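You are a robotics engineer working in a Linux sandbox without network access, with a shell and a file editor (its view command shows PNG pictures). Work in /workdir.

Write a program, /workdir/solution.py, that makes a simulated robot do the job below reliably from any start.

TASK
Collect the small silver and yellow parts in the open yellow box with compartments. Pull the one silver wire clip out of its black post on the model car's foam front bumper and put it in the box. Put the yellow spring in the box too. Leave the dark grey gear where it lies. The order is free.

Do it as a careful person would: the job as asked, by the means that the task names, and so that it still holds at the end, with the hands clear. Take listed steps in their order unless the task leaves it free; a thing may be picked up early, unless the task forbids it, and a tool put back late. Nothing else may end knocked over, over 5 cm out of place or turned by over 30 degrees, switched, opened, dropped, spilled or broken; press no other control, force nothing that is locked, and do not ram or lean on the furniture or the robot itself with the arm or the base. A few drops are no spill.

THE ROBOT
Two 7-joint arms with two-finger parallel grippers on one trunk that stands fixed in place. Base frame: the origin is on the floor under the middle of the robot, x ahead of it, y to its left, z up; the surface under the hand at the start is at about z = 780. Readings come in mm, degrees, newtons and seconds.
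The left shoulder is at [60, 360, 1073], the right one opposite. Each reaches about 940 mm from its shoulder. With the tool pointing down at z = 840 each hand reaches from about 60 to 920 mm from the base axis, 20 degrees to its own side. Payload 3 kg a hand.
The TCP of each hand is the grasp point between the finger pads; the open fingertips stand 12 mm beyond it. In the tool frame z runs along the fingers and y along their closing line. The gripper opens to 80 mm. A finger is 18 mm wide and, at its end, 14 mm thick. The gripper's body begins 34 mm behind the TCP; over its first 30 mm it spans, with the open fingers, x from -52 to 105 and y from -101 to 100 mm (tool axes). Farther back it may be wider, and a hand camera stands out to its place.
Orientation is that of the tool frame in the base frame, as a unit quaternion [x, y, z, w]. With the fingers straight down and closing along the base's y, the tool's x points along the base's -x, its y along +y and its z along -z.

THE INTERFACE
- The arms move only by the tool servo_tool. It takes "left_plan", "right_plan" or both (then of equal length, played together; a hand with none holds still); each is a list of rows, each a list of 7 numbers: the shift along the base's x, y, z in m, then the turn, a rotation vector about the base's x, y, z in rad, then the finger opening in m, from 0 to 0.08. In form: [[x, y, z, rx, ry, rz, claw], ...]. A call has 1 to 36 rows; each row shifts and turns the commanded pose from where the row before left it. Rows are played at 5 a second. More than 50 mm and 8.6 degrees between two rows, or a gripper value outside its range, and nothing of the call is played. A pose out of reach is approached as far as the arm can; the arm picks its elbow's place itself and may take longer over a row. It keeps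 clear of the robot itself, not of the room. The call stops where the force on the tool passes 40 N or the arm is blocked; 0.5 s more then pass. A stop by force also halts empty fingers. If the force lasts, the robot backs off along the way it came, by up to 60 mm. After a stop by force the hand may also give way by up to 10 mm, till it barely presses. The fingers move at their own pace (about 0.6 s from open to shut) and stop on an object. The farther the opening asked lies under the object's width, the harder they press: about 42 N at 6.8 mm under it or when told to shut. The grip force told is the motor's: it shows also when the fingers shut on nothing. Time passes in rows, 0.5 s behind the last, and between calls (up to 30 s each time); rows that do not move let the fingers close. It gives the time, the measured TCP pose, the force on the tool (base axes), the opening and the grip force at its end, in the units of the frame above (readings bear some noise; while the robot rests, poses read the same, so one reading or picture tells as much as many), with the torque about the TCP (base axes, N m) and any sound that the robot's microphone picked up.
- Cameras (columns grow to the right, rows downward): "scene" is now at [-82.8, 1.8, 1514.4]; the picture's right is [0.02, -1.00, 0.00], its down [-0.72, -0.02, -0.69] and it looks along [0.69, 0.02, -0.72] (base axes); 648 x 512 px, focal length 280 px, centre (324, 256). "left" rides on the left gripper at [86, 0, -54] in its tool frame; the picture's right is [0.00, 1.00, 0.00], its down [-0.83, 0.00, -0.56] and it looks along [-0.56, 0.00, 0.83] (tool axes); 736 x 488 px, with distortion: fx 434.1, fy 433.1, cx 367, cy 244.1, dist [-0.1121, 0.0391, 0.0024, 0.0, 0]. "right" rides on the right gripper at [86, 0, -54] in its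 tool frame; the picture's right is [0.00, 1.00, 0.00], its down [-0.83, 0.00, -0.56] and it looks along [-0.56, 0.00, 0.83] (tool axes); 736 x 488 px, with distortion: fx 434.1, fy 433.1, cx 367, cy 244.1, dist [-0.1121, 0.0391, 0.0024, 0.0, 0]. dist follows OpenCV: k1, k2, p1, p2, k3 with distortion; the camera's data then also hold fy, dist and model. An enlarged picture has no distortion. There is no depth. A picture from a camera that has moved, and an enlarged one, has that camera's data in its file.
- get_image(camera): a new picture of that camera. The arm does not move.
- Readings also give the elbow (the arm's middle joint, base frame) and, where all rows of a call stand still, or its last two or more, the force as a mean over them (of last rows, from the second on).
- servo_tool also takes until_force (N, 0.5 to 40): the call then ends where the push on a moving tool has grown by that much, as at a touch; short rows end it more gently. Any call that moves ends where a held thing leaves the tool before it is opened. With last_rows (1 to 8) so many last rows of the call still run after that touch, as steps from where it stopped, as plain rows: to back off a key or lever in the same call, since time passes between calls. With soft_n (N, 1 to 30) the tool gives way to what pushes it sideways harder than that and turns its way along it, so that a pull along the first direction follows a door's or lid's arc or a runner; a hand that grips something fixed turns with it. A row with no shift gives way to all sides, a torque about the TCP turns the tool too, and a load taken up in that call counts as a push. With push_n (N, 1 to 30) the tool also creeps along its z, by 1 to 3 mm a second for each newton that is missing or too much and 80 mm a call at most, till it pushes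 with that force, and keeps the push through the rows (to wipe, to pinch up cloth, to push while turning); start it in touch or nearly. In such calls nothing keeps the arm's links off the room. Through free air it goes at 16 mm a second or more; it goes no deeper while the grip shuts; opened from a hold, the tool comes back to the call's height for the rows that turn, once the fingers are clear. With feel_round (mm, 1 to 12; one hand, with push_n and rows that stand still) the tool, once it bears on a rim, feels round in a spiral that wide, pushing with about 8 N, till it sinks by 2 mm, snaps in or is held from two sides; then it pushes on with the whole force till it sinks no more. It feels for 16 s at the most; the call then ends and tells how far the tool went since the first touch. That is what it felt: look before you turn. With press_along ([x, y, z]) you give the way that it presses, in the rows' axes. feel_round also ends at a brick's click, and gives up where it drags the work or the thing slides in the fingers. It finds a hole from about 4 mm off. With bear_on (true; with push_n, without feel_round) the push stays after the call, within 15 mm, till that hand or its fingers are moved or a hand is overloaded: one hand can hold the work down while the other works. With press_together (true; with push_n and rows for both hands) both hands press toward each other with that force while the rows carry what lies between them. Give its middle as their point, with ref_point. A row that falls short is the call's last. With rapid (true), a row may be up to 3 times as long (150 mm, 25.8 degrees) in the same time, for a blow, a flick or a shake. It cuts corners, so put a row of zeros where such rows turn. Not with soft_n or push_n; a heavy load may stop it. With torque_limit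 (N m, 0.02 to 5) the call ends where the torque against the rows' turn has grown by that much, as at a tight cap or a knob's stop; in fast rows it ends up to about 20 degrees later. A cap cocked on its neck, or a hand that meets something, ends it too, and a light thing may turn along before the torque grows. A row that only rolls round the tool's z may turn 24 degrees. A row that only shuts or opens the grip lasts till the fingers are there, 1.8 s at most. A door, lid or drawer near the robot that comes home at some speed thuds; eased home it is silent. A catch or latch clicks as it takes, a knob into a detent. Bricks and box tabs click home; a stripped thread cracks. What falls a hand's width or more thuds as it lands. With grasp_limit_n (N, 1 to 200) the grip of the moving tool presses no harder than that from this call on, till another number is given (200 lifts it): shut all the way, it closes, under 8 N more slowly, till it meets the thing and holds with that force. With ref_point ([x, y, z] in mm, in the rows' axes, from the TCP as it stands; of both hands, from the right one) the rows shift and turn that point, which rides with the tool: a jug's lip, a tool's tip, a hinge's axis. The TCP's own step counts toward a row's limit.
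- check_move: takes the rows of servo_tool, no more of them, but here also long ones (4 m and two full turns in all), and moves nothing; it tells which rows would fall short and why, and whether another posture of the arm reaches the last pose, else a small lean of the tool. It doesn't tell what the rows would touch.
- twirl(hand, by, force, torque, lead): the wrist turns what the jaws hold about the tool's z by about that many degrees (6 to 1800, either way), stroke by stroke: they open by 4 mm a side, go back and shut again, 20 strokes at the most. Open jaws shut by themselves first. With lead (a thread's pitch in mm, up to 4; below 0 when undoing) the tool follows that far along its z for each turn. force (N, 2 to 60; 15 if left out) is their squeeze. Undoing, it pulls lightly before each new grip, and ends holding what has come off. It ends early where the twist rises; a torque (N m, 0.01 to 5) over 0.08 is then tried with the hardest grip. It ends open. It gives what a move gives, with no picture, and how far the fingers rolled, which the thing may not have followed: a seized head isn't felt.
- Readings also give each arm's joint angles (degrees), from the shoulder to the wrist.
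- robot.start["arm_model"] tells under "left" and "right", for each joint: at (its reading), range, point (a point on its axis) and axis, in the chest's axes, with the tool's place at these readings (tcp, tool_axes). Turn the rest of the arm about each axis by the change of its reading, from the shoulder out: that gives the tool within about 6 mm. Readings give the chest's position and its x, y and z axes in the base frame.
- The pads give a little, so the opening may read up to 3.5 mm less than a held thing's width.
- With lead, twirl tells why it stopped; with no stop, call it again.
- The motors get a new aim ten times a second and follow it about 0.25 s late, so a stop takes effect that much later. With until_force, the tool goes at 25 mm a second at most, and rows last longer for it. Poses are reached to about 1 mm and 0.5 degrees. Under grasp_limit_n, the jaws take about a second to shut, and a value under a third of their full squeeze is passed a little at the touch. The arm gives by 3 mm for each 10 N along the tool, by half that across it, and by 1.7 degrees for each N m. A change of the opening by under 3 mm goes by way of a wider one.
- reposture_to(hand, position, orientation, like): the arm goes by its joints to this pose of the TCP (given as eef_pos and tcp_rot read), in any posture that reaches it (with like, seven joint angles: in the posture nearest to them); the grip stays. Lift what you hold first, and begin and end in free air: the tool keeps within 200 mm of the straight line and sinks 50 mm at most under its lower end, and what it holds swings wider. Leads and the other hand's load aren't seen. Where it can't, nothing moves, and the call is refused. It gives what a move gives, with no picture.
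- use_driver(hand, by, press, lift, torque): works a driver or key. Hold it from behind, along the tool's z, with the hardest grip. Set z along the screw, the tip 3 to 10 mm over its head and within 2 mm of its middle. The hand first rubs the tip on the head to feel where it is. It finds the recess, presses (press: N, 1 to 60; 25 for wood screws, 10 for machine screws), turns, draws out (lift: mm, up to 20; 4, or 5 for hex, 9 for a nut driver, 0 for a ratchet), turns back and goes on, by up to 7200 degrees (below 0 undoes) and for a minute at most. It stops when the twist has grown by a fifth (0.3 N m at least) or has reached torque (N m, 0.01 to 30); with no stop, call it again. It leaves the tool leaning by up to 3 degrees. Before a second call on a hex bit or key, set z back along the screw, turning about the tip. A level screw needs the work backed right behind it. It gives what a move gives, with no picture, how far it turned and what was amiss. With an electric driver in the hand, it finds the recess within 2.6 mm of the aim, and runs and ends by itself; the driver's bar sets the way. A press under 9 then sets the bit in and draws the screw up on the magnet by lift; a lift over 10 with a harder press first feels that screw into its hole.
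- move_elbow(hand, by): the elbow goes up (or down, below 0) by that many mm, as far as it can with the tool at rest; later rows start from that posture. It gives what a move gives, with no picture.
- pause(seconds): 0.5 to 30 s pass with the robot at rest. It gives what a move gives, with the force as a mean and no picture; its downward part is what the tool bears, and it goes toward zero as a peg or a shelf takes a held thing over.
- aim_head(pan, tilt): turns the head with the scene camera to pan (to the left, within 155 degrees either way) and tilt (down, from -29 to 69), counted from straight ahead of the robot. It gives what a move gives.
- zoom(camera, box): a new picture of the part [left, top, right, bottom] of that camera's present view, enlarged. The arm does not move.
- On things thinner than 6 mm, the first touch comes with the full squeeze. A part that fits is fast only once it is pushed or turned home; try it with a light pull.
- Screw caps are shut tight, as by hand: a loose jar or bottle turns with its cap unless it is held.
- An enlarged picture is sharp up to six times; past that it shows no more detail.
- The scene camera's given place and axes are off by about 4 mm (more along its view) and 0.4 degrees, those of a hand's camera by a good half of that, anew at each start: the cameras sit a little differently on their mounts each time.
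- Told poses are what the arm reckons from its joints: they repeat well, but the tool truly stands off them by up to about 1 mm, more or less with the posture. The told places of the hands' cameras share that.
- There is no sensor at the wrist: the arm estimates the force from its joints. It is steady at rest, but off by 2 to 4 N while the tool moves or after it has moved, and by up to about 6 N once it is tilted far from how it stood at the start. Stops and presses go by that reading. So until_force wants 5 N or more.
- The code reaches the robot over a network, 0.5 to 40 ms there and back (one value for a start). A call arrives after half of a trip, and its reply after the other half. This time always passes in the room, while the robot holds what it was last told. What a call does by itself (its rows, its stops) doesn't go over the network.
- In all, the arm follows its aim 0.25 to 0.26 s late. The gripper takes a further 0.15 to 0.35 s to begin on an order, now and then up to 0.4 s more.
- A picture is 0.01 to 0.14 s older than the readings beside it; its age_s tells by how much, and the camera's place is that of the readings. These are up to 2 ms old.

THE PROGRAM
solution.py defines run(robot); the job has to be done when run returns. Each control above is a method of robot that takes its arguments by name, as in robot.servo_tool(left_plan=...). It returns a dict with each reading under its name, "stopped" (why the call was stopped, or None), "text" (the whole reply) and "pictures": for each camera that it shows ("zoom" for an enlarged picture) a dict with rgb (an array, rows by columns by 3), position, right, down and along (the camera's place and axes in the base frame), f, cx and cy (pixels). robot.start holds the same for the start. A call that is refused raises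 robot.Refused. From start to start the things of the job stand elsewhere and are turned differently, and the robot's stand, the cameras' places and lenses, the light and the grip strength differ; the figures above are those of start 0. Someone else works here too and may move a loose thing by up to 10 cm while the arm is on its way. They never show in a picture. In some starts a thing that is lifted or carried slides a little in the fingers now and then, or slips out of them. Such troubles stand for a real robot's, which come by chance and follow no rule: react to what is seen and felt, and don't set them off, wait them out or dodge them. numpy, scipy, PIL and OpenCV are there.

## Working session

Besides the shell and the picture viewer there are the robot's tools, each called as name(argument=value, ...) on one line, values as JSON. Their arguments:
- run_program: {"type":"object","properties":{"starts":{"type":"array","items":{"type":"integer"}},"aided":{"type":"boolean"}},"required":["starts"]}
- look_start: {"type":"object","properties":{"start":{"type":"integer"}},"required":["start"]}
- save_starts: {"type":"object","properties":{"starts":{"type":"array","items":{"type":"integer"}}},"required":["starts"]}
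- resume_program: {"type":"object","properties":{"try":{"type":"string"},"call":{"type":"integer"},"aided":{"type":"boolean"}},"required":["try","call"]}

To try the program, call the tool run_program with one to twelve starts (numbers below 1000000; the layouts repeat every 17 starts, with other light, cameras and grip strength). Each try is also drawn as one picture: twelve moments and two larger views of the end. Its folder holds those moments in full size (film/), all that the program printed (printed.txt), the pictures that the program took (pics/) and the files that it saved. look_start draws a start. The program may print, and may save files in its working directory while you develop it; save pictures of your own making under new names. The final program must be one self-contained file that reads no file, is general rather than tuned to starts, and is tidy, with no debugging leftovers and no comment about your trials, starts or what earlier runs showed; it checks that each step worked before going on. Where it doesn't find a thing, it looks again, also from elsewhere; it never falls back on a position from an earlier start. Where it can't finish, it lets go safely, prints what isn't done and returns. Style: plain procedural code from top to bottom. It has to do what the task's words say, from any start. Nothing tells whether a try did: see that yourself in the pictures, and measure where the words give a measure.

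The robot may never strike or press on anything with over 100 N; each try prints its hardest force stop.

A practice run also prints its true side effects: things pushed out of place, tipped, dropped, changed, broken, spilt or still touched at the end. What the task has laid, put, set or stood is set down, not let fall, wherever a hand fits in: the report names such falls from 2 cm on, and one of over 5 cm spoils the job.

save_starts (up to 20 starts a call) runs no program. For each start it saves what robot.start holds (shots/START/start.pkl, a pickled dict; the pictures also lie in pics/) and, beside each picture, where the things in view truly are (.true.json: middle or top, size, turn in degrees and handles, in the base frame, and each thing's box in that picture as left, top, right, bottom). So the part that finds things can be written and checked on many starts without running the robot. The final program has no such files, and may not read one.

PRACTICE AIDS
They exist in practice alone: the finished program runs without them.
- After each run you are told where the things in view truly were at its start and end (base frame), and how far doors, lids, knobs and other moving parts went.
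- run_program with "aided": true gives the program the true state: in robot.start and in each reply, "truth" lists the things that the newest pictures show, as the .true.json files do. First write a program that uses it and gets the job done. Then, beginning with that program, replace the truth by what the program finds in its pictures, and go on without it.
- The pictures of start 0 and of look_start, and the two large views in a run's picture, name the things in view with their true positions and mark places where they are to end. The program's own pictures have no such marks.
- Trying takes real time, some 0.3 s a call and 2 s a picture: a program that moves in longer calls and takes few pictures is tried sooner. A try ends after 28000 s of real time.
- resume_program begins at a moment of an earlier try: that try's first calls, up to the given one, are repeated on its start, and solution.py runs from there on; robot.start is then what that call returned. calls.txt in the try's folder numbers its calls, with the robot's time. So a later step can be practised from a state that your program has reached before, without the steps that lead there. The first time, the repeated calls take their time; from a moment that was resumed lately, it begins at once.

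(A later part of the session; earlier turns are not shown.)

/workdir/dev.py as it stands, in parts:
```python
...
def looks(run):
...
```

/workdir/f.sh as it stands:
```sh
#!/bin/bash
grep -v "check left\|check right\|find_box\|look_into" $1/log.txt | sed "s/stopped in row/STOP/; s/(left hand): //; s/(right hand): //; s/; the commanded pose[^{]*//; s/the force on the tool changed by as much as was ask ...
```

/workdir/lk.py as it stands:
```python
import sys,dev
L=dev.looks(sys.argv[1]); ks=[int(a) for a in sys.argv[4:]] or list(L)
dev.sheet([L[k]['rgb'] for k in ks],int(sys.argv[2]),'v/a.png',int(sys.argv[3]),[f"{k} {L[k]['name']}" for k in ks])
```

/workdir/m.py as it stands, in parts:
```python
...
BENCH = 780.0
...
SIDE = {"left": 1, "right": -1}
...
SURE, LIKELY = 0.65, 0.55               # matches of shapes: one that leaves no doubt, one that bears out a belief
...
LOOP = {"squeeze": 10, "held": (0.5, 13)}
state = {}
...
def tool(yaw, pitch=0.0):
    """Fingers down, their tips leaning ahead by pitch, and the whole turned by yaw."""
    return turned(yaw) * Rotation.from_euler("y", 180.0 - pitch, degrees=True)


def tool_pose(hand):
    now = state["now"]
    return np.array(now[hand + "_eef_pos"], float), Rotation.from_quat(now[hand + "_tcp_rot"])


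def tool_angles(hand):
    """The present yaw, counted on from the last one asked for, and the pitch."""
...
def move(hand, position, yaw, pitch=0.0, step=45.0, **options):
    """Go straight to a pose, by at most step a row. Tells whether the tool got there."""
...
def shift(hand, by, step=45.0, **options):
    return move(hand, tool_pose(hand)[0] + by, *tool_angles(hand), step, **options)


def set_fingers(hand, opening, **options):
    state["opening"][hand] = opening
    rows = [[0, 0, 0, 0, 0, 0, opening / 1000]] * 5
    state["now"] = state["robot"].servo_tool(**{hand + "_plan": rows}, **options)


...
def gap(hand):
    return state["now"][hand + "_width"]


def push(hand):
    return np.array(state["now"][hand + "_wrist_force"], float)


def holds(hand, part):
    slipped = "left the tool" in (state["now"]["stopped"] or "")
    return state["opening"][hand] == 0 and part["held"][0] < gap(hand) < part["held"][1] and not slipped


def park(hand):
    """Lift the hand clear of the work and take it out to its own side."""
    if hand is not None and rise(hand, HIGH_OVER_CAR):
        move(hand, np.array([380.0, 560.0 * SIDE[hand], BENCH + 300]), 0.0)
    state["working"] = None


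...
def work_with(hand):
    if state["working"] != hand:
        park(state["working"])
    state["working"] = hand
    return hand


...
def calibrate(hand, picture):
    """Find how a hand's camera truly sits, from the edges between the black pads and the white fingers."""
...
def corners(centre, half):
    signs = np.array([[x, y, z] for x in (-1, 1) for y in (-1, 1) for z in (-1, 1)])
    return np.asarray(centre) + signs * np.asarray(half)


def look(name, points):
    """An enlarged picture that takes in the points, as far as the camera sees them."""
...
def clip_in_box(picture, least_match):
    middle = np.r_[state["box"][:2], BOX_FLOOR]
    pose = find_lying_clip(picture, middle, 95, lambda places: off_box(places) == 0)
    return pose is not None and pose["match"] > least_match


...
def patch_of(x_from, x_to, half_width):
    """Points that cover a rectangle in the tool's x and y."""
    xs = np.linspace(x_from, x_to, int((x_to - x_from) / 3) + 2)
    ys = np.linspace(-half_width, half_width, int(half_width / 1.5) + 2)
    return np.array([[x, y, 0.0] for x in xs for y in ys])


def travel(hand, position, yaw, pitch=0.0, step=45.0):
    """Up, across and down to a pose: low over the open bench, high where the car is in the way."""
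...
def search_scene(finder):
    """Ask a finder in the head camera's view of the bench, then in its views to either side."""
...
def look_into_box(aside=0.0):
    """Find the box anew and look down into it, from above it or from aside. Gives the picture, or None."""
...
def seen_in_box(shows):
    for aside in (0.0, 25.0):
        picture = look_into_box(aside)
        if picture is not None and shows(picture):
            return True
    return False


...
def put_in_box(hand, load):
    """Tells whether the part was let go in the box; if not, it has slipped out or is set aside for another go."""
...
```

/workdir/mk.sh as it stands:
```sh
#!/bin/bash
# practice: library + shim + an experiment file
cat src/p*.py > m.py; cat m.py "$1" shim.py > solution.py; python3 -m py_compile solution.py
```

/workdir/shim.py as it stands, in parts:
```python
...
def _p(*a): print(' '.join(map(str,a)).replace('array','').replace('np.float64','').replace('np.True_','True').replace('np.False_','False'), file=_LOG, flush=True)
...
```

```bash
cd /workdir && grep RES runs/041_start30/log.txt | sed "s/'//g; s/  */ /g" | cut -c1-220
```

```text
RES start (l, gap, 20.1, F, ([ 0.4, -3.1, -1.8]), ([ 12.9, -12.4, 8.5])) (r, gap, 80.1, F, ([-0.8, -0.9, -1.2]), ([-256.8, 783.6, 214. ])) [640. 223. 867.] (47.0, 102)
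RES go True True
RES before (l, gap, 6.0, F, ([-4. , -0.1, -1.8]), ([12. , -4.7, 7.6])) (r, gap, 30.3, F, ([ 0.3, 2.4, -0.5]), ([-1.9, -4.7, 62.1])) [437. -14. 943.] (167.0, 57)
RES in True
RES in (l, gap, 6.0, F, ([-2.4, -1.1, -1.5]), ([12. , -4.7, 7.6])) (r, gap, 30.3, F, ([-1.8, 2.7, -0.2]), ([-3.2, -4.1, 12.4])) [437. -14. 943.] (167.0, 57)
RES shut (l, gap, 4.4, F, ([-11.1, 3.2, -1.8]), ([11.9, -5.6, 7.2])) (r, gap, 1.4, F, ([ 8.5, -3.5, -0.1]), ([-0.8, 2.9, 12.6])) [434. -14. 942.] (-122.0, 49)
RES pry (l, gap, 11.1, F, ([-7.9, 3.6, -0.6]), ([12. , -9.4, 6.6])) (r, gap, 1.0, F, ([ 5. , -4.5, -0.5]), ([-0.9, 2.8, 12.8])) [433. -14. 941.] (-120.0, 49)
RES pry (l, gap, 17.0, F, ([-7.7, 4.4, 1. ]), ([ 11.6, -11.8, 7.3])) (r, gap, 1.0, F, ([ 2.6, -3.1, -1.4]), ([-0.3, 3.7, 13. ])) [431. -13. 940.] (-120.0, 49)
RES pry (l, gap, 25.2, F, ([-8.9, 3.8, -0.2]), ([ 12.4, -15.8, 7.2])) (r, gap, 1.0, F, ([ 5.9, -4.2, -1.4]), ([-0.4, 3.4, 12.2])) [432. -14. 941.] (-120.0, 49)
RES pry (l, gap, 38.2, F, ([-11. , 6.1, 2.3]), ([ 12.4, -22.2, 6.9])) (r, gap, 1.0, F, ([ 9.4, -5.5, -0.1]), ([-0.8, 3.5, 12.3])) [433. -14. 941.] (-120.0, 49)
RES pull (l, gap, 38.2, F, ([-16.5, -1.5, 14.2]), ([ 13.5, -21.6, 7.2])) (r, gap, 1.4, F, ([ 11.6, 4.5, -15.9]), ([-0.9, 2.5, 12.9])) [430. -19. 947.] (-119.0, 48)
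RES pull (l, gap, 40.0, F, ([-1.1, -1. , -2.1]), ([ 32.9, -13.8, 8.6])) (r, gap, 0.9, F, ([-2. , 1.4, 0.8]), ([ 0.9, 3.7, 15.7])) [421. -25. 955.] (-120.0, 47)
RES out (l, gap, 40.0, F, ([-1.4, -0.6, -2.4]), ([ 57.7, -13.8, 8.3])) (r, gap, 0.9, F, ([-2.2, 1.6, -0.9]), ([ 0.5, 3.7, 16.4])) [413. -40. 973.] (-120.0, 47)
```

```bash
cd /workdir && cat > e_hand.py <<'E'
def true_of(name): return np.array(_T[name][0])
def rep(w):
    c=true_of('body clip')
    _p('RES',w,*[(h[0],gap(h),round(np.linalg.norm(push(h))),tool_pose(h)[1].inv().apply(c-tool_pose(h)[0])) for h in SIDE],c,_T['body clip'][1:3])
def clip_from_finger(holder, loop_side):
    hand = "right" if holder == "left" else "left"
    yaw = 60.0 * SIDE[holder]
    held = (yaw - 180 * SIDE[holder], 45.0) if loop_side < 0 else (yaw, -45.0)
    place = np.array([440.0, 0.0, BENCH + 160])
    grasp = place + tool(*held).apply([24 * loop_side, 0, 10])
    back = tool(yaw, 45).apply([0, 0, -50])
    set_fingers(holder, 10)
    set_fingers(hand, 36)
    _p('RES go', travel(holder, place, *held), travel(hand, grasp + back, yaw, 45))
    look(hand, corners(place, 40)); rep('before')
    _p('RES in', move(hand, grasp, yaw, 45, 5, until_force=5))
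    set_fingers(hand, 0, grasp_limit_n=SQ); rep('shut')
    _p('RES pull', shift(hand, back, 3), state['now']['stopped']); look(hand, corners(tool_pose(hand)[0], 40)); rep('out')
    park(holder); state['working']=hand
    return hand
SQ=40
def run(robot):
    state.update(robot=robot, now=robot.start, mount={}, mount_error={}, yaw={'left':0.,'right':0.}, opening={'left':robot.start['left_width'],'right':80.}, car=None, box=None, pan=None, working='left', holder=None, nudges=0)
    for h in SIDE:
        state['yaw'][h]=tool_angles(h)[0]; calibrate(h, robot.get_image(camera=h)['pictures'][h]); state['mount_error'][h]=np.zeros(3)
    rep('start'); p,r=tool_pose('left'); side=np.sign(r.inv().apply(true_of('body clip')-p)[0])
    state["car"] = search_scene(find_car); look_into_box(); work_with('left')
    hand=clip_from_finger('left', side)
    load={"outline": patch_of(-6, 6, 6), "held": LOOP["held"], "tips": 20, "release": 15}
    _p('RES put', put_in_box(hand, load)); _p('RES seen', seen_in_box(lambda p: clip_in_box(p, LIKELY))); rep('end')
E
./mk.sh e_hand.py
```

```text
(no output)
```

resume_program(try="033_start9", call=69, aided=true)

```text
start 9: the program ran to its end; ended at 181 s after 41 calls; force stops 0; side effects: none; picture: runs/042_start9/film.png
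truly, at the start (base frame, mm): front left body pad middle [740.0, 187.0, 922.0], turned to -0.0 degrees (shut -12.0, open 12.0); body clip middle [736.0, 187.0, 912.0], turned -90.0 degrees; parts tray middle [389.0, 305.0, 795.0], turned -29.0 degrees; shock spring middle [470.0, -110.0, 802.0], turned -90.0 degrees; socket screw middle [405.0, 284.0, 786.0], turned 132.0 degrees; socket screw middle [457.0, 324.0, 786.0], turned -24.0 degrees; socket screw middle [434.0, 271.0, 786.0], turned -14.0 degrees; socket screw middle [409.0, 355.0, 786.0], turned 153.0 degrees; pinion gear middle [410.0, -210.0, 787.0], turned -90.0 degrees; front left wheel nut middle [650.0, 104.0, 880.0], turned -90.0 degrees; front left wheel hub middle [662.0, 104.0, 880.0], turned to -0.0 degrees (shut 0.0, open 360.0); rear left wheel nut middle [650.0, -226.0, 880.0], turned -90.0 degrees; front left wheel middle [672.0, 104.0, 880.0], turned -90.0 degrees; front left tyre warmer middle [672.0, 104.0, 879.0], turned -90.0 degrees; front left steering knuckle middle [682.0, 104.0, 882.0], turned to 0.0 degrees (shut -18.0, open 18.0); rear left wheel middle [672.0, -226.0, 880.0], turned -90.0 degrees
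truly, at the end (base frame, mm): body clip middle [396.0, 251.0, 788.0], turned -170.0 degrees; parts tray middle [389.0, 305.0, 795.0], turned -29.0 degrees; shock spring middle [470.0, -110.0, 802.0], turned -90.0 degrees; socket screw middle [405.0, 284.0, 786.0], turned 132.0 degrees; front left wheel middle [672.0, 104.0, 880.0], turned -90.0 degrees; front left tyre warmer middle [671.0, 104.0, 879.0], turned -90.0 degrees; dusting brush middle [680.0, 390.0, 791.0], turned -4.0 degrees; hex driver middle [647.0, -534.0, 792.0], turned 4.0 degrees; hex driver middle [650.0, -502.0, 792.0], turned 1.0 degrees; sponge middle [660.0, 510.0, 796.0]; wheel wrench middle [610.0, -610.0, 793.0], turned -6.0 degrees; hex driver middle [653.0, -470.0, 792.0], turned -2.0 degrees; pliers middle [662.0, -678.0, 788.0], turned 5.0 degrees; rear left body pad middle [700.0, -284.0, 955.0], turned to -0.0 degrees (shut -12.0, open 12.0); motor fan rotor middle [729.0, 0.0, 876.0], turned to 0.0 degrees (shut 0.0, open 360.0)
truly, parts that move: front left body pad turns from -12 (shut) to 12 (open) degrees: -0 at the start, -0 to 0.3 on the way, 0.3 at the end; front left wheel hub turns from 0 (shut) to 360 (open) degrees: -0 at the start, -0 to -0 on the way, -0 at the end; front left steering knuckle turns from -18 (shut) to 18 (open) degrees: 0 at the start, 0 to 0 on the way, 0 at the end; motor fan rotor turns from 0 (shut) to 360 (open) degrees: 0 at the start, 0 to 0 on the way, 0 at the end; middle body pad turns from -4 (shut) to 44 (open) degrees: -0 at the start, -0 to -0 on the way, -0 at the end; car power button slides from 0 (shut) to 2 (open) mm: -0 at the start, -0 to -0 on the way, -0 at the end; front right body pad turns from -12 (shut) to 12 (open) degrees: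 -0 at the start, -0 to -0 on the way, -0 at the end; front right steering knuckle turns from -18 (shut) to 18 (open) degrees: -0 at the start, -0 to -0 on the way, -0 at the end
```

resume_program(try="032_start5", call=113, aided=true)

```text
start 5: the program ran to its end; ended at 252 s after 45 calls; force stops 3, the hardest at 40 N; side effects: clip is still touched; picture: runs/043_start5/film.png
truly, at the start (base frame, mm): front left body pad middle [790.0, 137.0, 922.0], turned to -0.0 degrees (shut -12.0, open 12.0); body clip middle [786.0, 137.0, 912.0], turned -90.0 degrees; parts tray middle [342.0, -80.0, 795.0], turned -154.0 degrees; shock spring middle [520.0, -160.0, 802.0], turned -90.0 degrees; rear left wheel nut middle [700.0, -276.0, 880.0], turned -90.0 degrees; rear left wheel hub middle [711.0, -276.0, 880.0], turned to 0.0 degrees (shut 0.0, open 360.0); rear left wheel middle [722.0, -276.0, 880.0], turned -90.0 degrees; rear left tyre warmer middle [721.0, -276.0, 879.0], turned -90.0 degrees; black battery plug middle [788.0, -104.0, 888.0], turned -90.0 degrees; left battery strap middle [803.0, -165.0, 881.0], turned to -0.0 degrees (shut 0.0, open 100.0); battery pack middle [803.0, -170.0, 867.0], turned -90.0 degrees; motor fan rotor middle [779.0, -50.0, 876.0], turned to 0.0 degrees (shut 0.0, open 360.0); black battery lead middle [836.0, -81.0, 923.0]; leaf crumb middle [715.0, -246.0, 784.0], turned -112.0 degrees; pinion gear middle [460.0, -260.0, 787.0], turned -90.0 degrees; leaf crumb middle [721.0, -287.0, 784.0], turned -112.0 degrees
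truly, at the end (base frame, mm): body clip middle [382.0, 560.0, 1062.0], turned -117.0 degrees; parts tray middle [342.0, -80.0, 795.0], turned -154.0 degrees; shock spring middle [520.0, -160.0, 802.0], turned -90.0 degrees; socket screw middle [372.0, -124.0, 786.0], turned 28.0 degrees; socket screw middle [316.0, -81.0, 786.0], turned 7.0 degrees; socket screw middle [354.0, -41.0, 786.0], turned -88.0 degrees; socket screw middle [410.0, -83.0, 786.0], turned -43.0 degrees; socket screw middle [288.0, -97.0, 786.0], turned -138.0 degrees; socket screw middle [320.0, -146.0, 786.0], turned -149.0 degrees; pinion gear middle [460.0, -260.0, 787.0], turned -90.0 degrees; microfibre cloth middle [461.0, 779.0, 783.0], its own corners [[284.0, 937.0, 783.0], [305.0, 614.0, 784.0], [628.0, 628.0, 783.0], [607.0, 950.0, 785.0]], 100% lying open; front left wheel middle [722.0, 54.0, 880.0], turned -90.0 degrees; front left tyre warmer middle [722.0, 54.0, 879.0], turned -90.0 degrees; rear left wheel middle [722.0, -276.0, 880.0], turned -90.0 degrees; rear left tyre warmer middle [721.0, -276.0, 879.0], turned -90.0 degrees; sponge middle [710.0, 460.0, 796.0]
truly, parts that move: front left body pad turns from -12 (shut) to 12 (open) degrees: -0 at the start, -0 to 1.8 on the way, 1.8 at the end; rear left wheel hub turns from 0 (shut) to 360 (open) degrees: 0 at the start, 0 to 0 on the way, 0 at the end; left battery strap turns from 0 (shut) to 100 (open) degrees: -0 at the start, -0 to -0 on the way, -0 at the end; motor fan rotor turns from 0 (shut) to 360 (open) degrees: 0 at the start, 0 to 0 on the way, 0 at the end; front left wheel hub turns from 0 (shut) to 360 (open) degrees: -0 at the start, -0 to -0 on the way, -0 at the end; front left steering knuckle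 turns from -18 (shut) to 18 (open) degrees: 0 at the start, 0 to 0 on the way, 0 at the end; front right body pad turns from -12 (shut) to 12 (open) degrees: -0 at the start, -0 to -0 on the way, -0 at the end; front right steering knuckle turns from -18 (shut) to 18 (open) degrees: -0 at the start, -0 to -0 on the way, -0 at the end
```

```bash
cd /workdir && for r in runs/04[23]*; do echo $r; grep RES $r/log.txt | sed "s/'//g; s/  */ /g" | cut -c1-200; done
```

```text
runs/042_start9
RES start (l, 22.6, 2, ([ -8.2, -10. , 11.4])) (r, 80.0, 2, ([-19.9, 571.1, 260.6])) [399. 11. 819.] (71.0, 81)
RES go True True
RES before (l, 9.2, 2, ([-6.5, -3.2, 12.2])) (r, 36.2, 2, ([ 1.4, 2.3, 67.3])) [431. -10. 937.] (-21.0, 44)
RES in True
RES shut (l, 9.0, 3, ([-7.4, -5.3, 15.7])) (r, 1.0, 4, ([ 2.2, 3.8, 15.3])) [429. -11. 936.] (-120.0, 61)
RES pull True None
RES out (l, 9.2, 0, ([-56.6, -4.4, 13.7])) (r, 1.0, 1, ([ 3. , 3.9, 16.1])) [412. -41. 971.] (-121.0, 54)
RES put True
RES seen True
RES end (l, 9.2, 1, ([-79.2, -51.7, 191.2])) (r, 15.0, 1, ([-15.9, 808.8, 295.9])) [396. 251. 788.] (-170.0, 112)
runs/043_start5
RES start (l, 22.6, 2, ([ 8.2, -9.5, 7.6])) (r, 80.0, 2, ([-20.7, 707.3, 257.8])) [401. 148. 822.] (91.0, 104)
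RES go True True
RES before (l, 10.6, 2, ([ 7. , -2.9, 8.1])) (r, 35.6, 4, ([-2.2, -1.6, 66.6])) [437. -11. 939.] (143.0, 63)
RES in True
RES shut (l, 10.6, 3, ([ 7. , -2.9, 9.6])) (r, 5.6, 2, ([-1.4, -3.3, 18.2])) [437. -11. 938.] (168.0, 66)
RES pull False stopped in row 12 (right hand): the held thing left the tool; the commanded pose is now the measured one
RES out (l, 10.6, 2, ([ 6.2, -2.4, 12.6])) (r, 0.0, 3, ([ 2.4, -2.7, 35.9])) [435. -13. 935.] (-87.0, 65)
RES put False
RES seen False
RES end (l, 10.6, 1, ([-2.5, 0.3, 17.6])) (r, 15.0, 4, ([-367.3, 461.4, -273.5])) [ 382. 560. 1062.] (-117.0, 130)
```

```bash
cd /workdir && ./f.sh runs/043_start5 0 70 210 | grep -v "^RES\|match_clip"
```

```text
#3 t191.0 l n6 [404.1, 160.4, 990.1] F [1.1, 0.7, -1.9] w 22.6 0.1 q7 45.6 {body clip: ([401.0, 148.0, 982.0], 91.0, 104, [973.0, 991.0])}
#4 t194.3 l n14 [380.5, 559.3, 1080.4] F [1.1, 0.6, -1.6] w 22.6 0.1 q7 -23.8 {body clip: ([373.0, 550.0, 1072.0], 64.0, 106, [1063.0, 1081.0])}
 look scene 7
 fit_wheel -> [710. 57.5 880. ] 0.0s
 fit_wheel -> [ 712. -273. 880.] 0.0s
 find_car -> {hub: ([710. , 57.5, 880. ]), yaw: (0.3)} 0.8s
 look scene 8
#10 t200.5 r n18 [379.5, -50.0, 994.6] F [2.2, -0.8, 0.0] w 80.0 0.1 q7 1.3 {body clip: ([373.0, 550.0, 1072.0], 64.0, 105, [1063.0, 1081.0])}
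 look right 12
#13 t206.1 r n18 [379.1, -560.5, 1080.6] F [0.3, 0.2, -1.3] w 80.0 0.0 q7 -22.1 
#14 t208.2 l n5 [380.5, 559.3, 1080.4] F [0.6, 1.2, -1.6] w 10.6 0.0 q7 -23.7 {body clip: ([373.0, 556.0, 1072.0], 65.0, 104, [1064.0, 1081.0])}
#15 t210.1 r n5 [379.1, -560.3, 1080.8] F [1.2, 0.2, -1.1] w 35.6 0.0 q7 -22.0 
#16 t214.7 l n20 [439.3, 0.0, 940.0] F [0.5, 1.3, 0.0] w 10.6 0.1 q7 51.6 {body clip: ([437.0, -11.0, 939.0], 145.0, 63, [927.0, 952.0])}
#17 t219.0 r n18 [410.9, -51.7, 984.6] F [0.5, 0.6, -2.0] w 35.6 0.0 q7 -61.8 {body clip: ([437.0, -11.0, 939.0], 144.0, 63, [927.0, 952.0])}
 look right 19
#20 t222.6 r n10 [427.8, -20.7, 950.2] F [0.7, 0.3, -1.7] w 35.6 0.0 q7 -60.2 
#21 t224.7 r n5 [427.2, -21.3, 949.9] F [0.0, -0.5, -1.8] w 5.6 36.4 q7 -60.1 {body clip: ([437.0, -11.0, 938.0], 168.0, 66, [926.0, 950.0])}
#22 t227.5 r n25 [421.0, -32.2, 962.3] F [2.4, 0.2, -2.1] w 0.0 28.3 q7 -59.7 STOP 12 the held thing left the tool{body clip: ([435.0, -13.0, 935.0], -87.0, 65, [923.0, 948.0])}
 look right 24
#25 t229.4 l n2 [439.6, -0.0, 990.0] F [-0.2, 1.3, -1.0] w 10.6 0.1 q7 56.4 {body clip: ([434.0, -10.0, 975.0], -70.0, 100, [969.0, 982.0])}
#26 t233.9 l n20 [378.9, 559.6, 1079.3] F [1.0, -0.4, -1.0] w 10.6 0.1 q7 -23.2 {body clip: ([381.0, 559.0, 1061.0], -117.0, 132, [1046.0, 1076.0])}
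#27 t235.8 r n5 [421.5, -31.7, 962.7] F [0.4, 2.8, -2.3] w 15.0 0.1 q7 -59.7 {body clip: ([382.0, 559.0, 1061.0], -117.0, 131, [1046.0, 1076.0])}
#29 t239.7 r n15 [368.8, -51.7, 994.9] F [0.3, 1.9, -1.1] w 15.0 0.0 q7 -0.2 {body clip: ([382.0, 560.0, 1062.0], -117.0, 131, [1047.0, 1077.0])}
 look right 31
 look right 33
 look right 35
 look right 37
 clip_in_box -> False 12.5s
#39 t246.8 r n2 [358.9, -86.3, 994.8] F [2.0, 2.9, -1.0] w 15.0 0.0 q7 0.1 
 look right 41
 look right 43
 look right 45
 clip_in_box -> False 8.9s
END {front left body pad: ([790.0, 137.0, 922.0], None, None, None), body clip: ([382.0, 560.0, 1062.0], -117.0, 130, [1047.0, 1077.0]), parts tray: ([342.0, -80.0, 795.0], -154.0, 0, [780.0, 811.0]), shock spr
```

```bash
cd /workdir && python3 lk.py runs/043_start5 4 370 && python3 -c "
import dev; print(list(dev.looks('runs/043_start5')))"
```

```text
[7, 8, 12, 19, 24, 31, 33, 35, 37, 41, 43, 45]
```

View /workdir/v/a.png

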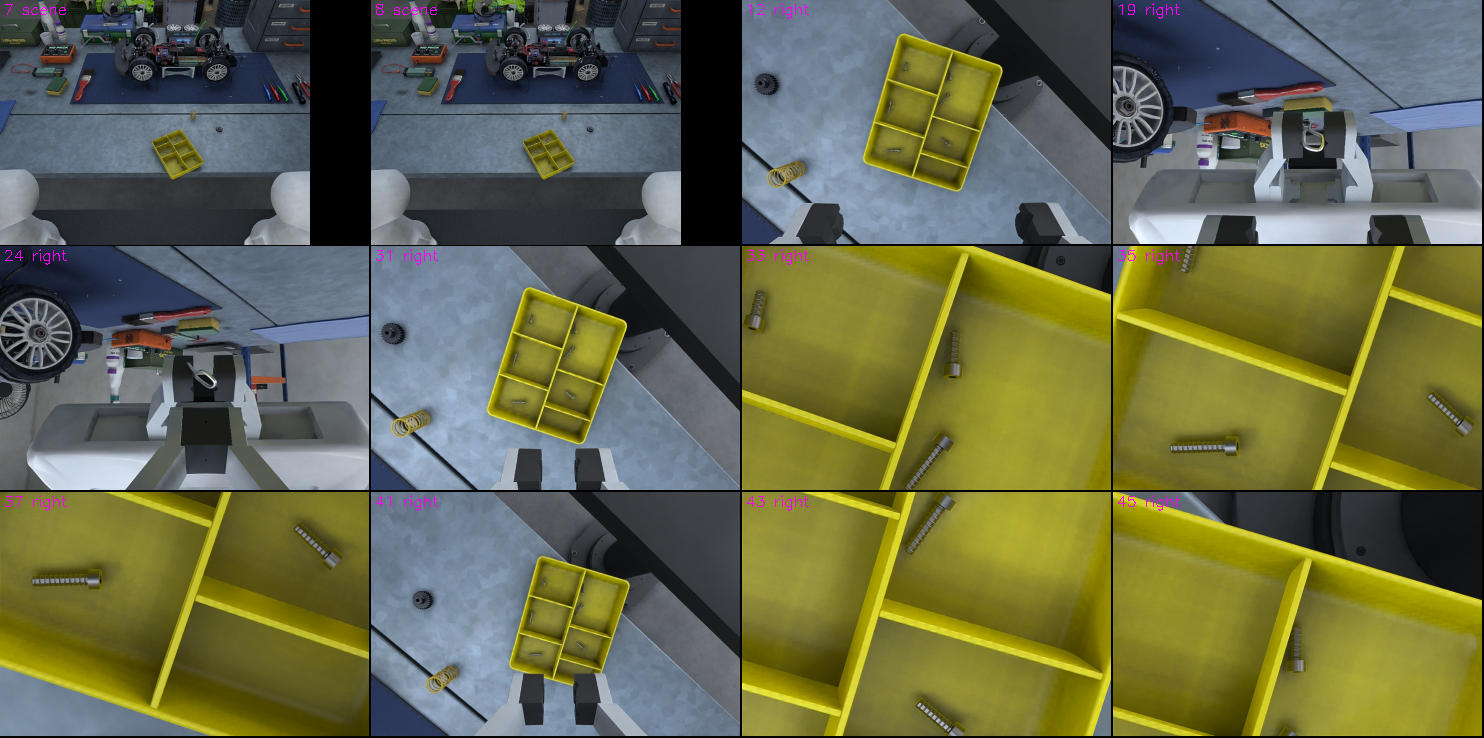

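```bash
cd /workdir && python3 - <<'E'
s=open('e_hand.py').read()
old=s[s.index("    _p('RES in', move"):s.index("    park(holder)")]
new='''    for _ in range(3):
        set_fingers(hand, 36)
        _p('RES in', move(hand, grasp, yaw, 45, 5, until_force=5))
        set_fingers(hand, 0, grasp_limit_n=SQ); rep('shut')
        set_fingers(hand, 0); rep('shut2')
        caught = holds(hand, LOOP)
        _p('RES pull', shift(hand, back, 3), state['now']['stopped']); rep('out')
        if holds(hand, LOOP) or not caught: break
'''
s=s.replace(old,new).replace('SQ=40','SQ=200').replace('[24 * loop_side','[23 * loop_side')
open('e_hand.py','w').write(s)
E
./mk.sh e_hand.py
```

```text
(no output)
```

resume_program(try="032_start5", call=113, aided=true)

```text
start 5: the program ran to its end; ended at 266 s after 45 calls; force stops 0; side effects: none; picture: runs/044_start5/film.png
truly, at the start (base frame, mm): front left body pad middle [790.0, 137.0, 922.0], turned to -0.0 degrees (shut -12.0, open 12.0); body clip middle [786.0, 137.0, 912.0], turned -90.0 degrees; parts tray middle [342.0, -80.0, 795.0], turned -154.0 degrees; shock spring middle [520.0, -160.0, 802.0], turned -90.0 degrees; rear left wheel nut middle [700.0, -276.0, 880.0], turned -90.0 degrees; rear left wheel hub middle [711.0, -276.0, 880.0], turned to 0.0 degrees (shut 0.0, open 360.0); rear left wheel middle [722.0, -276.0, 880.0], turned -90.0 degrees; rear left tyre warmer middle [721.0, -276.0, 879.0], turned -90.0 degrees; black battery plug middle [788.0, -104.0, 888.0], turned -90.0 degrees; left battery strap middle [803.0, -165.0, 881.0], turned to -0.0 degrees (shut 0.0, open 100.0); battery pack middle [803.0, -170.0, 867.0], turned -90.0 degrees; motor fan rotor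 middle [779.0, -50.0, 876.0], turned to 0.0 degrees (shut 0.0, open 360.0); black battery lead middle [836.0, -81.0, 923.0]; leaf crumb middle [715.0, -246.0, 784.0], turned -112.0 degrees; pinion gear middle [460.0, -260.0, 787.0], turned -90.0 degrees; leaf crumb middle [721.0, -287.0, 784.0], turned -112.0 degrees
truly, at the end (base frame, mm): body clip middle [349.0, -112.0, 785.0], turned -46.0 degrees; parts tray middle [342.0, -80.0, 795.0], turned -154.0 degrees; shock spring middle [520.0, -160.0, 802.0], turned -90.0 degrees; socket screw middle [354.0, -41.0, 786.0], turned -88.0 degrees; socket screw middle [410.0, -83.0, 786.0], turned -43.0 degrees; socket screw middle [316.0, -81.0, 786.0], turned 7.0 degrees; socket screw middle [372.0, -124.0, 786.0], turned 28.0 degrees; socket screw middle [288.0, -97.0, 786.0], turned -138.0 degrees; socket screw middle [320.0, -146.0, 786.0], turned -149.0 degrees; pinion gear middle [460.0, -260.0, 787.0], turned -90.0 degrees; microfibre cloth middle [461.0, 779.0, 783.0], its own corners [[284.0, 937.0, 783.0], [305.0, 614.0, 784.0], [628.0, 628.0, 783.0], [607.0, 950.0, 785.0]], 100% lying open; rear left wheel middle [722.0, -276.0, 880.0], turned -90.0 degrees; rear left tyre warmer middle [721.0, -276.0, 879.0], turned -90.0 degrees; sponge middle [710.0, 460.0, 796.0]
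truly, parts that move: front left body pad turns from -12 (shut) to 12 (open) degrees: -0 at the start, -0 to 1.8 on the way, 1.8 at the end; rear left wheel hub turns from 0 (shut) to 360 (open) degrees: 0 at the start, 0 to 0 on the way, 0 at the end; left battery strap turns from 0 (shut) to 100 (open) degrees: -0 at the start, -0 to -0 on the way, -0 at the end; motor fan rotor turns from 0 (shut) to 360 (open) degrees: 0 at the start, 0 to 0 on the way, 0 at the end; front left steering knuckle turns from -18 (shut) to 18 (open) degrees: 0 at the start, 0 to 0 on the way, 0 at the end; front left wheel hub turns from 0 (shut) to 360 (open) degrees: -0 at the start, -0 to -0 on the way, -0 at the end
```

resume_program(try="033_start3", call=231, aided=true)

```text
start 3: the program ran to its end; ended at 475 s after 45 calls; force stops 1, the hardest at 40 N; side effects: none; picture: runs/045_start3/film.png
truly, at the start (base frame, mm): front left body pad middle [840.0, 137.0, 922.0], turned to -0.0 degrees (shut -12.0, open 12.0); body clip middle [836.0, 137.0, 912.0], turned -90.0 degrees; parts tray middle [416.0, -99.0, 795.0], turned -144.0 degrees; shock spring middle [570.0, -160.0, 802.0], turned -90.0 degrees; rear left body pad middle [800.0, -334.0, 955.0], turned to -0.0 degrees (shut -12.0, open 12.0); rear left wheel nut middle [750.0, -276.0, 880.0], turned -90.0 degrees; rear left wheel hub middle [762.0, -276.0, 880.0], turned to 0.0 degrees (shut 0.0, open 360.0); rear left wheel middle [772.0, -276.0, 880.0], turned -90.0 degrees; rear left tyre warmer middle [772.0, -276.0, 879.0], turned -90.0 degrees; pinion gear middle [510.0, -260.0, 787.0], turned -90.0 degrees; front left wheel nut middle [750.0, 54.0, 880.0], turned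 -90.0 degrees; front left wheel hub middle [762.0, 54.0, 880.0], turned to -0.0 degrees (shut 0.0, open 360.0); front left wheel middle [772.0, 54.0, 880.0], turned -90.0 degrees; front left tyre warmer middle [772.0, 54.0, 879.0], turned -90.0 degrees; dry grass stalk middle [697.0, -347.0, 784.0], turned -112.0 degrees; front left steering knuckle middle [782.0, 54.0, 882.0], turned to 0.0 degrees (shut -18.0, open 18.0)
truly, at the end (base frame, mm): body clip middle [437.0, -123.0, 788.0], turned 102.0 degrees; parts tray middle [416.0, -99.0, 795.0], turned -144.0 degrees; shock spring middle [570.0, -160.0, 802.0], turned -90.0 degrees; socket screw middle [421.0, -59.0, 786.0], turned -78.0 degrees; socket screw middle [483.0, -90.0, 786.0], turned -33.0 degrees; socket screw middle [453.0, -138.0, 786.0], turned 38.0 degrees; socket screw middle [390.0, -105.0, 786.0], turned 17.0 degrees; socket screw middle [366.0, -126.0, 786.0], turned -128.0 degrees; socket screw middle [405.0, -168.0, 786.0], turned -139.0 degrees; pinion gear middle [510.0, -260.0, 787.0], turned -90.0 degrees; front left wheel middle [772.0, 54.0, 880.0], turned -90.0 degrees; front left tyre warmer middle [771.0, 54.0, 879.0], turned -90.0 degrees; microfibre cloth middle [511.0, 779.0, 783.0], its own corners [[334.0, 937.0, 783.0], [355.0, 614.0, 784.0], [677.0, 628.0, 783.0], [657.0, 950.0, 785.0]], 100% lying open; rear left wheel middle [772.0, -276.0, 880.0], turned -90.0 degrees; rear left tyre warmer middle [772.0, -276.0, 879.0], turned -90.0 degrees; left battery strap middle [854.0, -165.0, 881.0], turned to -0.0 degrees (shut 0.0, open 100.0)
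truly, parts that move: front left body pad turns from -12 (shut) to 12 (open) degrees: -0 at the start, -0.9 to 0.2 on the way, -0.9 at the end; rear left body pad turns from -12 (shut) to 12 (open) degrees: -0 at the start, -0 to -0 on the way, -0 at the end; rear left wheel hub turns from 0 (shut) to 360 (open) degrees: 0 at the start, 0 to 0 on the way, 0 at the end; front left wheel hub turns from 0 (shut) to 360 (open) degrees: -0 at the start, -0 to -0 on the way, -0 at the end; front left steering knuckle turns from -18 (shut) to 18 (open) degrees: 0 at the start, 0 to 0 on the way, 0 at the end; left battery strap turns from 0 (shut) to 100 (open) degrees: -0 at the start, -0 to -0 on the way, -0 at the end; motor fan rotor turns from 0 (shut) to 360 (open) degrees: 0 at the start, 0 to 0 on the way, -0 at the end; middle body pad turns from -4 (shut) to 44 (open) degrees: -0 at the start, -0 to -0 on the way, -0 at the end
```

resume_program(try="032_start3", call=228, aided=true)

```text
start 3: the program ran to its end; ended at 512 s after 53 calls; force stops 2, the hardest at 40 N; side effects: clip is still touched; picture: runs/046_start3/film.png
truly, at the start (base frame, mm): front left body pad middle [840.0, 137.0, 922.0], turned to -0.0 degrees (shut -12.0, open 12.0); body clip middle [836.0, 137.0, 912.0], turned -90.0 degrees; parts tray middle [416.0, -99.0, 795.0], turned -144.0 degrees; shock spring middle [570.0, -160.0, 802.0], turned -90.0 degrees; rear left body pad middle [800.0, -334.0, 955.0], turned to -0.0 degrees (shut -12.0, open 12.0); rear left wheel nut middle [750.0, -276.0, 880.0], turned -90.0 degrees; rear left wheel hub middle [762.0, -276.0, 880.0], turned to 0.0 degrees (shut 0.0, open 360.0); rear left wheel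 middle [772.0, -276.0, 880.0], turned -90.0 degrees; rear left tyre warmer middle [772.0, -276.0, 879.0], turned -90.0 degrees; pinion gear middle [510.0, -260.0, 787.0], turned -90.0 degrees; front left wheel nut middle [750.0, 54.0, 880.0], turned -90.0 degrees; front left wheel hub middle [762.0, 54.0, 880.0], turned to -0.0 degrees (shut 0.0, open 360.0); front left wheel middle [772.0, 54.0, 880.0], turned -90.0 degrees; front left tyre warmer middle [772.0, 54.0, 879.0], turned -90.0 degrees; dry grass stalk middle [697.0, -347.0, 784.0], turned -112.0 degrees; front left steering knuckle middle [782.0, 54.0, 882.0], turned to 0.0 degrees (shut -18.0, open 18.0)
truly, at the end (base frame, mm): body clip middle [389.0, 556.0, 1070.0], turned 143.0 degrees; parts tray middle [416.0, -99.0, 795.0], turned -144.0 degrees; shock spring middle [570.0, -160.0, 802.0], turned -90.0 degrees; socket screw middle [453.0, -138.0, 786.0], turned 38.0 degrees; socket screw middle [483.0, -90.0, 786.0], turned -33.0 degrees; socket screw middle [390.0, -105.0, 786.0], turned 17.0 degrees; socket screw middle [421.0, -59.0, 786.0], turned -78.0 degrees; socket screw middle [405.0, -168.0, 786.0], turned -139.0 degrees; socket screw middle [366.0, -126.0, 786.0], turned -128.0 degrees; pinion gear middle [510.0, -260.0, 787.0], turned -90.0 degrees; rear left wheel middle [772.0, -276.0, 880.0], turned -90.0 degrees; front left wheel middle [772.0, 54.0, 880.0], turned -90.0 degrees; rear left tyre warmer middle [771.0, -276.0, 879.0], turned -90.0 degrees; front left tyre warmer middle [771.0, 54.0, 879.0], turned -90.0 degrees; microfibre cloth middle [511.0, 779.0, 783.0], its own corners [[334.0, 937.0, 783.0], [355.0, 614.0, 784.0], [677.0, 628.0, 783.0], [657.0, 950.0, 785.0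]], 100% lying open
truly, parts that move: front left body pad turns from -12 (shut) to 12 (open) degrees: -0 at the start, -0 to 2.3 on the way, 2.3 at the end; rear left body pad turns from -12 (shut) to 12 (open) degrees: -0 at the start, -0 to -0 on the way, -0 at the end; rear left wheel hub turns from 0 (shut) to 360 (open) degrees: 0 at the start, 0 to 0 on the way, 0 at the end; front left wheel hub turns from 0 (shut) to 360 (open) degrees: -0 at the start, -0 to -0 on the way, -0 at the end; front left steering knuckle turns from -18 (shut) to 18 (open) degrees: 0 at the start, 0 to 0 on the way, 0 at the end; left battery strap turns from 0 (shut) to 100 (open) degrees: -0 at the start, -0 to -0 on the way, -0 at the end; motor fan rotor turns from 0 (shut) to 360 (open) degrees: 0 at the start, 0 to 0 on the way, -0 at the end; middle body pad turns from -4 (shut) to 44 (open) degrees: -0 at the start, -0 to -0 on the way, -0 at the end
```

resume_program(try="033_start5", call=281, aided=true)

```text
start 5: the program ran to its end; ended at 546 s after 45 calls; force stops 3, the hardest at 40 N; side effects: none; picture: runs/047_start5/film.png
truly, at the start (base frame, mm): front left body pad middle [790.0, 137.0, 922.0], turned to -0.0 degrees (shut -12.0, open 12.0); body clip middle [786.0, 137.0, 912.0], turned -90.0 degrees; parts tray middle [342.0, -80.0, 795.0], turned -154.0 degrees; shock spring middle [520.0, -160.0, 802.0], turned -90.0 degrees; rear left wheel nut middle [700.0, -276.0, 880.0], turned -90.0 degrees; rear left wheel hub middle [711.0, -276.0, 880.0], turned to 0.0 degrees (shut 0.0, open 360.0); rear left wheel middle [722.0, -276.0, 880.0], turned -90.0 degrees; rear left tyre warmer middle [721.0, -276.0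, 879.0], turned -90.0 degrees; black battery plug middle [788.0, -104.0, 888.0], turned -90.0 degrees; left battery strap middle [803.0, -165.0, 881.0], turned to -0.0 degrees (shut 0.0, open 100.0); battery pack middle [803.0, -170.0, 867.0], turned -90.0 degrees; motor fan rotor middle [779.0, -50.0, 876.0], turned to 0.0 degrees (shut 0.0, open 360.0); black battery lead middle [836.0, -81.0, 923.0]; leaf crumb middle [715.0, -246.0, 784.0], turned -112.0 degrees; pinion gear middle [460.0, -260.0, 787.0], turned -90.0 degrees; leaf crumb middle [721.0, -287.0, 784.0], turned -112.0 degrees
truly, at the end (base frame, mm): body clip middle [356.0, -98.0, 788.0], turned 71.0 degrees; parts tray middle [342.0, -80.0, 795.0], turned -154.0 degrees; shock spring middle [520.0, -160.0, 802.0], turned -90.0 degrees; socket screw middle [354.0, -41.0, 786.0], turned -88.0 degrees; socket screw middle [410.0, -83.0, 786.0], turned -43.0 degrees; socket screw middle [316.0, -81.0, 786.0], turned 7.0 degrees; socket screw middle [372.0, -124.0, 786.0], turned 28.0 degrees; socket screw middle [289.0, -97.0, 786.0], turned -138.0 degrees; socket screw middle [320.0, -146.0, 786.0], turned -149.0 degrees; pinion gear middle [460.0, -260.0, 787.0], turned -90.0 degrees; microfibre cloth middle [461.0, 779.0, 783.0], its own corners [[284.0, 937.0, 783.0], [305.0, 614.0, 784.0], [628.0, 628.0, 783.0], [607.0, 950.0, 785.0]], 100% lying open; rear left wheel middle [722.0, -276.0, 880.0], turned -90.0 degrees; rear left tyre warmer middle [721.0, -276.0, 879.0], turned -90.0 degrees; sponge middle [710.0, 460.0, 796.0]
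truly, parts that move: front left body pad turns from -12 (shut) to 12 (open) degrees: -0 at the start, -0.7 to -0 on the way, -0.6 at the end; rear left wheel hub turns from 0 (shut) to 360 (open) degrees: 0 at the start, 0 to 0 on the way, 0 at the end; left battery strap turns from 0 (shut) to 100 (open) degrees: -0 at the start, -0 to -0 on the way, -0 at the end; motor fan rotor turns from 0 (shut) to 360 (open) degrees: 0 at the start, 0 to 0 on the way, 0 at the end; front left wheel hub turns from 0 (shut) to 360 (open) degrees: -0 at the start, -0 to -0 on the way, -0 at the end; front left steering knuckle turns from -18 (shut) to 18 (open) degrees: 0 at the start, 0 to 0 on the way, 0 at the end; front right body pad turns from -12 (shut) to 12 (open) degrees: -0 at the start, -0 to -0 on the way, -0 at the end; front right steering knuckle turns from -18 (shut) to 18 (open) degrees: -0 at the start, -0 to -0 on the way, -0 at the end
```

```bash
cd /workdir && for r in runs/04[4-7]*; do echo $r; grep RES $r/log.txt | sed "s/'//g; s/  */ /g" | cut -c1-160; grep -c "40 N" $r/log.txt; done
```

```text
runs/044_start5
RES start (l, 22.6, 2, ([ 8.2, -9.5, 7.6])) (r, 80.0, 2, ([-20.7, 707.3, 257.8])) [401. 148. 822.] (91.0, 104)
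RES go True True
RES before (l, 10.6, 2, ([ 7.6, -4.1, 7.8])) (r, 35.6, 4, ([-2.2, -5.1, 64.5])) [438. -12. 940.] (143.0, 62)
RES in True
RES shut (l, 10.4, 2, ([ 7.8, -4.3, 8. ])) (r, 8.0, 5, ([-1.6, -3.8, 15.4])) [438. -12. 940.] (142.0, 61)
RES shut2 (l, 10.4, 2, ([ 7.2, -3.8, 7.4])) (r, 8.0, 4, ([-2.2, -3.3, 16. ])) [438. -11. 940.] (142.0, 61)
RES pull False stopped in row 14 (right hand): the held thing left the tool; the commanded pose is now the measured one
RES out (l, 10.6, 1, ([16. , -8. , 9.2])) (r, 0.0, 3, ([-0.1, -8.7, 32.5])) [438. -20. 945.] (-109.0, 49)
RES in True
RES shut (l, 8.4, 15, ([16.3, -8.9, 8.6])) (r, 2.0, 14, ([-1. , 1.4, 6.8])) [435. -19. 945.] (-112.0, 52)
RES shut2 (l, 8.4, 15, ([16.2, -8.9, 8.7])) (r, 2.0, 14, ([-1. , 1.4, 6.8])) [435. -19. 945.] (-113.0, 52)
RES pull False None
RES out (l, 10.6, 1, ([66.5, 2.9, 8.9])) (r, 1.2, 3, ([-0.9, 2.1, 6.8])) [411. -45. 981.] (-120.0, 54)
RES put True
RES seen True
RES end (l, 10.6, 2, ([ 31.1, -673.7, 292.1])) (r, 15.2, 3, ([-48.5, -28.2, 212.1])) [ 349. -112. 785.] (-46.0, 81)
0
runs/045_start3
RES start (l, 23.0, 2, ([-11.1, 13.4, 8. ])) (r, 80.0, 2, ([-36.5, 701.2, 258. ])) [416. 141. 822.] (-118.0, 106)
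RES go True True
RES before (l, 10.9, 1, ([-11.1, 7.6, 7.4])) (r, 35.9, 2, ([-2.7, -7.6, 61.6])) [440. -15. 943.] (158.0, 61)
RES in True
RES shut (l, 10.5, 2, ([-9.6, 3.8, 7.4])) (r, 1.2, 3, ([-2.8, -2.9, 14.2])) [437. -12. 942.] (60.0, 55)
RES shut2 (l, 10.5, 3, ([-9.6, 3.8, 7.4])) (r, 1.2, 3, ([-2.8, -2.9, 14.2])) [437. -12. 942.] (60.0, 55)
RES pull False stopped in row 16 (right hand): the held thing left the tool; the commanded pose is now the measured one
RES out (l, 10.9, 1, ([-11.7, 3.7, 8.2])) (r, 0.0, 3, ([-0.9, -4.5, 42.2])) [436. -14. 943.] (64.0, 57)
RES in True
RES shut (l, 10.5, 3, ([-11.6, 4. , 9. ])) (r, 1.2, 4, ([-2.3, -2.8, 11.3])) [436. -14. 942.] (60.0, 61)
RES shut2 (l, 10.5, 3, ([-11.6, 4. , 9. ])) (r, 1.2, 3, ([-2.3, -2.8, 11.3])) [436. -14. 942.] (60.0, 61)
RES pull True None
RES out (l, 10.9, 1, ([-61.8, 2.1, 8.5])) (r, 1.2, 5, ([-1.8, -2.1, 10.8])) [417. -44. 978.] (59.0, 61)
RES put True
RES seen True
RES end (l, 10.9, 1, ([ -57.9, -681.5, 294.1])) (r, 15.2, 3, ([-64.8, -30.3, 200. ])) [ 437. -123. 788.] (102.0, 112)
0
runs/046_start3
RES start (l, 22.6, 1, ([-6. , -8.2, 6.5])) (r, 80.0, 2, ([-15.3, 689. , 256.1])) [395. 129. 824.] (-100.0, 98)
RES go True True
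RES before (l, 10.9, 0, ([-5.5, -1. , 5.9])) (r, 35.5, 3, ([-3.2, 1.1, 67.1])) [435. -7. 939.] (-166.0, 60)
RES in True
RES shut (l, 10.9, 4, ([-6.2, -2.3, 7.2])) (r, 0.8, 6, ([-2.4, 2.7, 18.9])) [433. -7. 938.] (-121.0, 54)
RES shut2 (l, 10.9, 4, ([-6.1, -2.3, 7.2])) (r, 0.8, 7, ([-2.4, 2.7, 18.9])) [433. -7. 938.] (-121.0, 54)
RES pull False stopped in row 14 (right hand): the held thing left the tool; the commanded pose is now the measured one
RES out (l, 10.9, 3, ([-7. , -4.7, 7.8])) (r, 0.0, 3, ([-2. , 3.9, 41.6])) [431. -7. 939.] (-123.0, 55)
RES in True
RES shut (l, 10.9, 3, ([-7.4, -3.2, 8.2])) (r, 0.8, 3, ([-1.1, 2.8, 15.4])) [432. -8. 939.] (-119.0, 58)
RES shut2 (l, 10.9, 2, ([-7.4, -3.2, 8.2])) (r, 0.8, 4, ([-1.1, 2.9, 15.4])) [432. -8. 939.] (-120.0, 58)
RES pull False stopped in row 15 (right hand): the held thing left the tool; the commanded pose is now the measured one
RES out (l, 10.9, 3, ([-8.3, -4. , 8.4])) (r, 0.0, 1, ([-0.5, 3.9, 43.2])) [431. -8. 939.] (-105.0, 55)
RES in True
RES shut (l, 10.5, 3, ([-7.7, -3.2, 8.2])) (r, 0.8, 2, ([-1.7, 3.1, 15.9])) [432. -8. 939.] (-119.0, 60)
RES shut2 (l, 10.5, 3, ([-7.7, -3.1, 8.2])) (r, 0.8, 2, ([-1.7, 3.1, 15.9])) [432. -8. 939.] (-119.0, 60)
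RES pull False stopped in row 15 (right hand): the held thing left the tool; the commanded pose is now the measured one
RES out (l, 10.9, 3, ([-8.7, -4.5, 8.6])) (r, 0.0, 1, ([-1.1, 4.6, 42.6])) [430. -8. 939.] (-101.0, 57)
RES put False
RES seen False
RES end (l, 10.9, 1, ([-9. , -3.9, 10. ])) (r, 14.8, 1, ([-242.3, 593.8, -214.7])) [ 389. 556. 1070.] (143.0, 101)
0
runs/047_start5
RES start (l, 23.0, 1, ([ 10.9, -13.2, 8.3])) (r, 80.0, 2, ([-27.6, 714.4, 258.8])) [408. 155. 821.] (119.0, 107)
RES go True True
RES before (l, 11.2, 2, ([10.4, -7.5, 8. ])) (r, 36.2, 3, ([-2.1, -7.8, 62.4])) [440. -15. 942.] (160.0, 63)
RES in True
RES shut (l, 10.6, 2, ([10.1, -3.7, 7.4])) (r, 1.0, 3, ([-2.4, -3. , 13.5])) [437. -12. 942.] (60.0, 54)
RES shut2 (l, 10.6, 2, ([10.1, -3.7, 7.4])) (r, 1.0, 3, ([-2.4, -3. , 13.5])) [437. -12. 942.] (60.0, 54)
RES pull False stopped in row 17 (right hand): the held thing left the tool; the commanded pose is now the measured one
RES out (l, 10.8, 2, ([13. , -3.9, 8.8])) (r, 0.0, 1, ([-1.6, -4.7, 44.2])) [437. -14. 943.] (63.0, 56)
RES in True
RES shut (l, 10.6, 3, ([13.4, -2.9, 9.9])) (r, 1.0, 3, ([-1.6, -2.6, 12. ])) [435. -14. 942.] (59.0, 60)
RES shut2 (l, 10.6, 3, ([13.4, -2.9, 9.9])) (r, 1.0, 3, ([-1.6, -2.6, 12. ])) [435. -14. 942.] (59.0, 60)
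RES pull True None
RES out (l, 10.8, 0, ([61.6, -0.9, 9. ])) (r, 1.0, 5, ([-1.6, -2.7, 12.6])) [417. -43. 977.] (60.0, 61)
RES put True
RES seen True
RES end (l, 10.8, 2, ([ 25.8, -659.4, 289. ])) (r, 15.0, 4, ([-58.4, -22.6, 202.6])) [356. -98. 788.] (71.0, 112)
0
```

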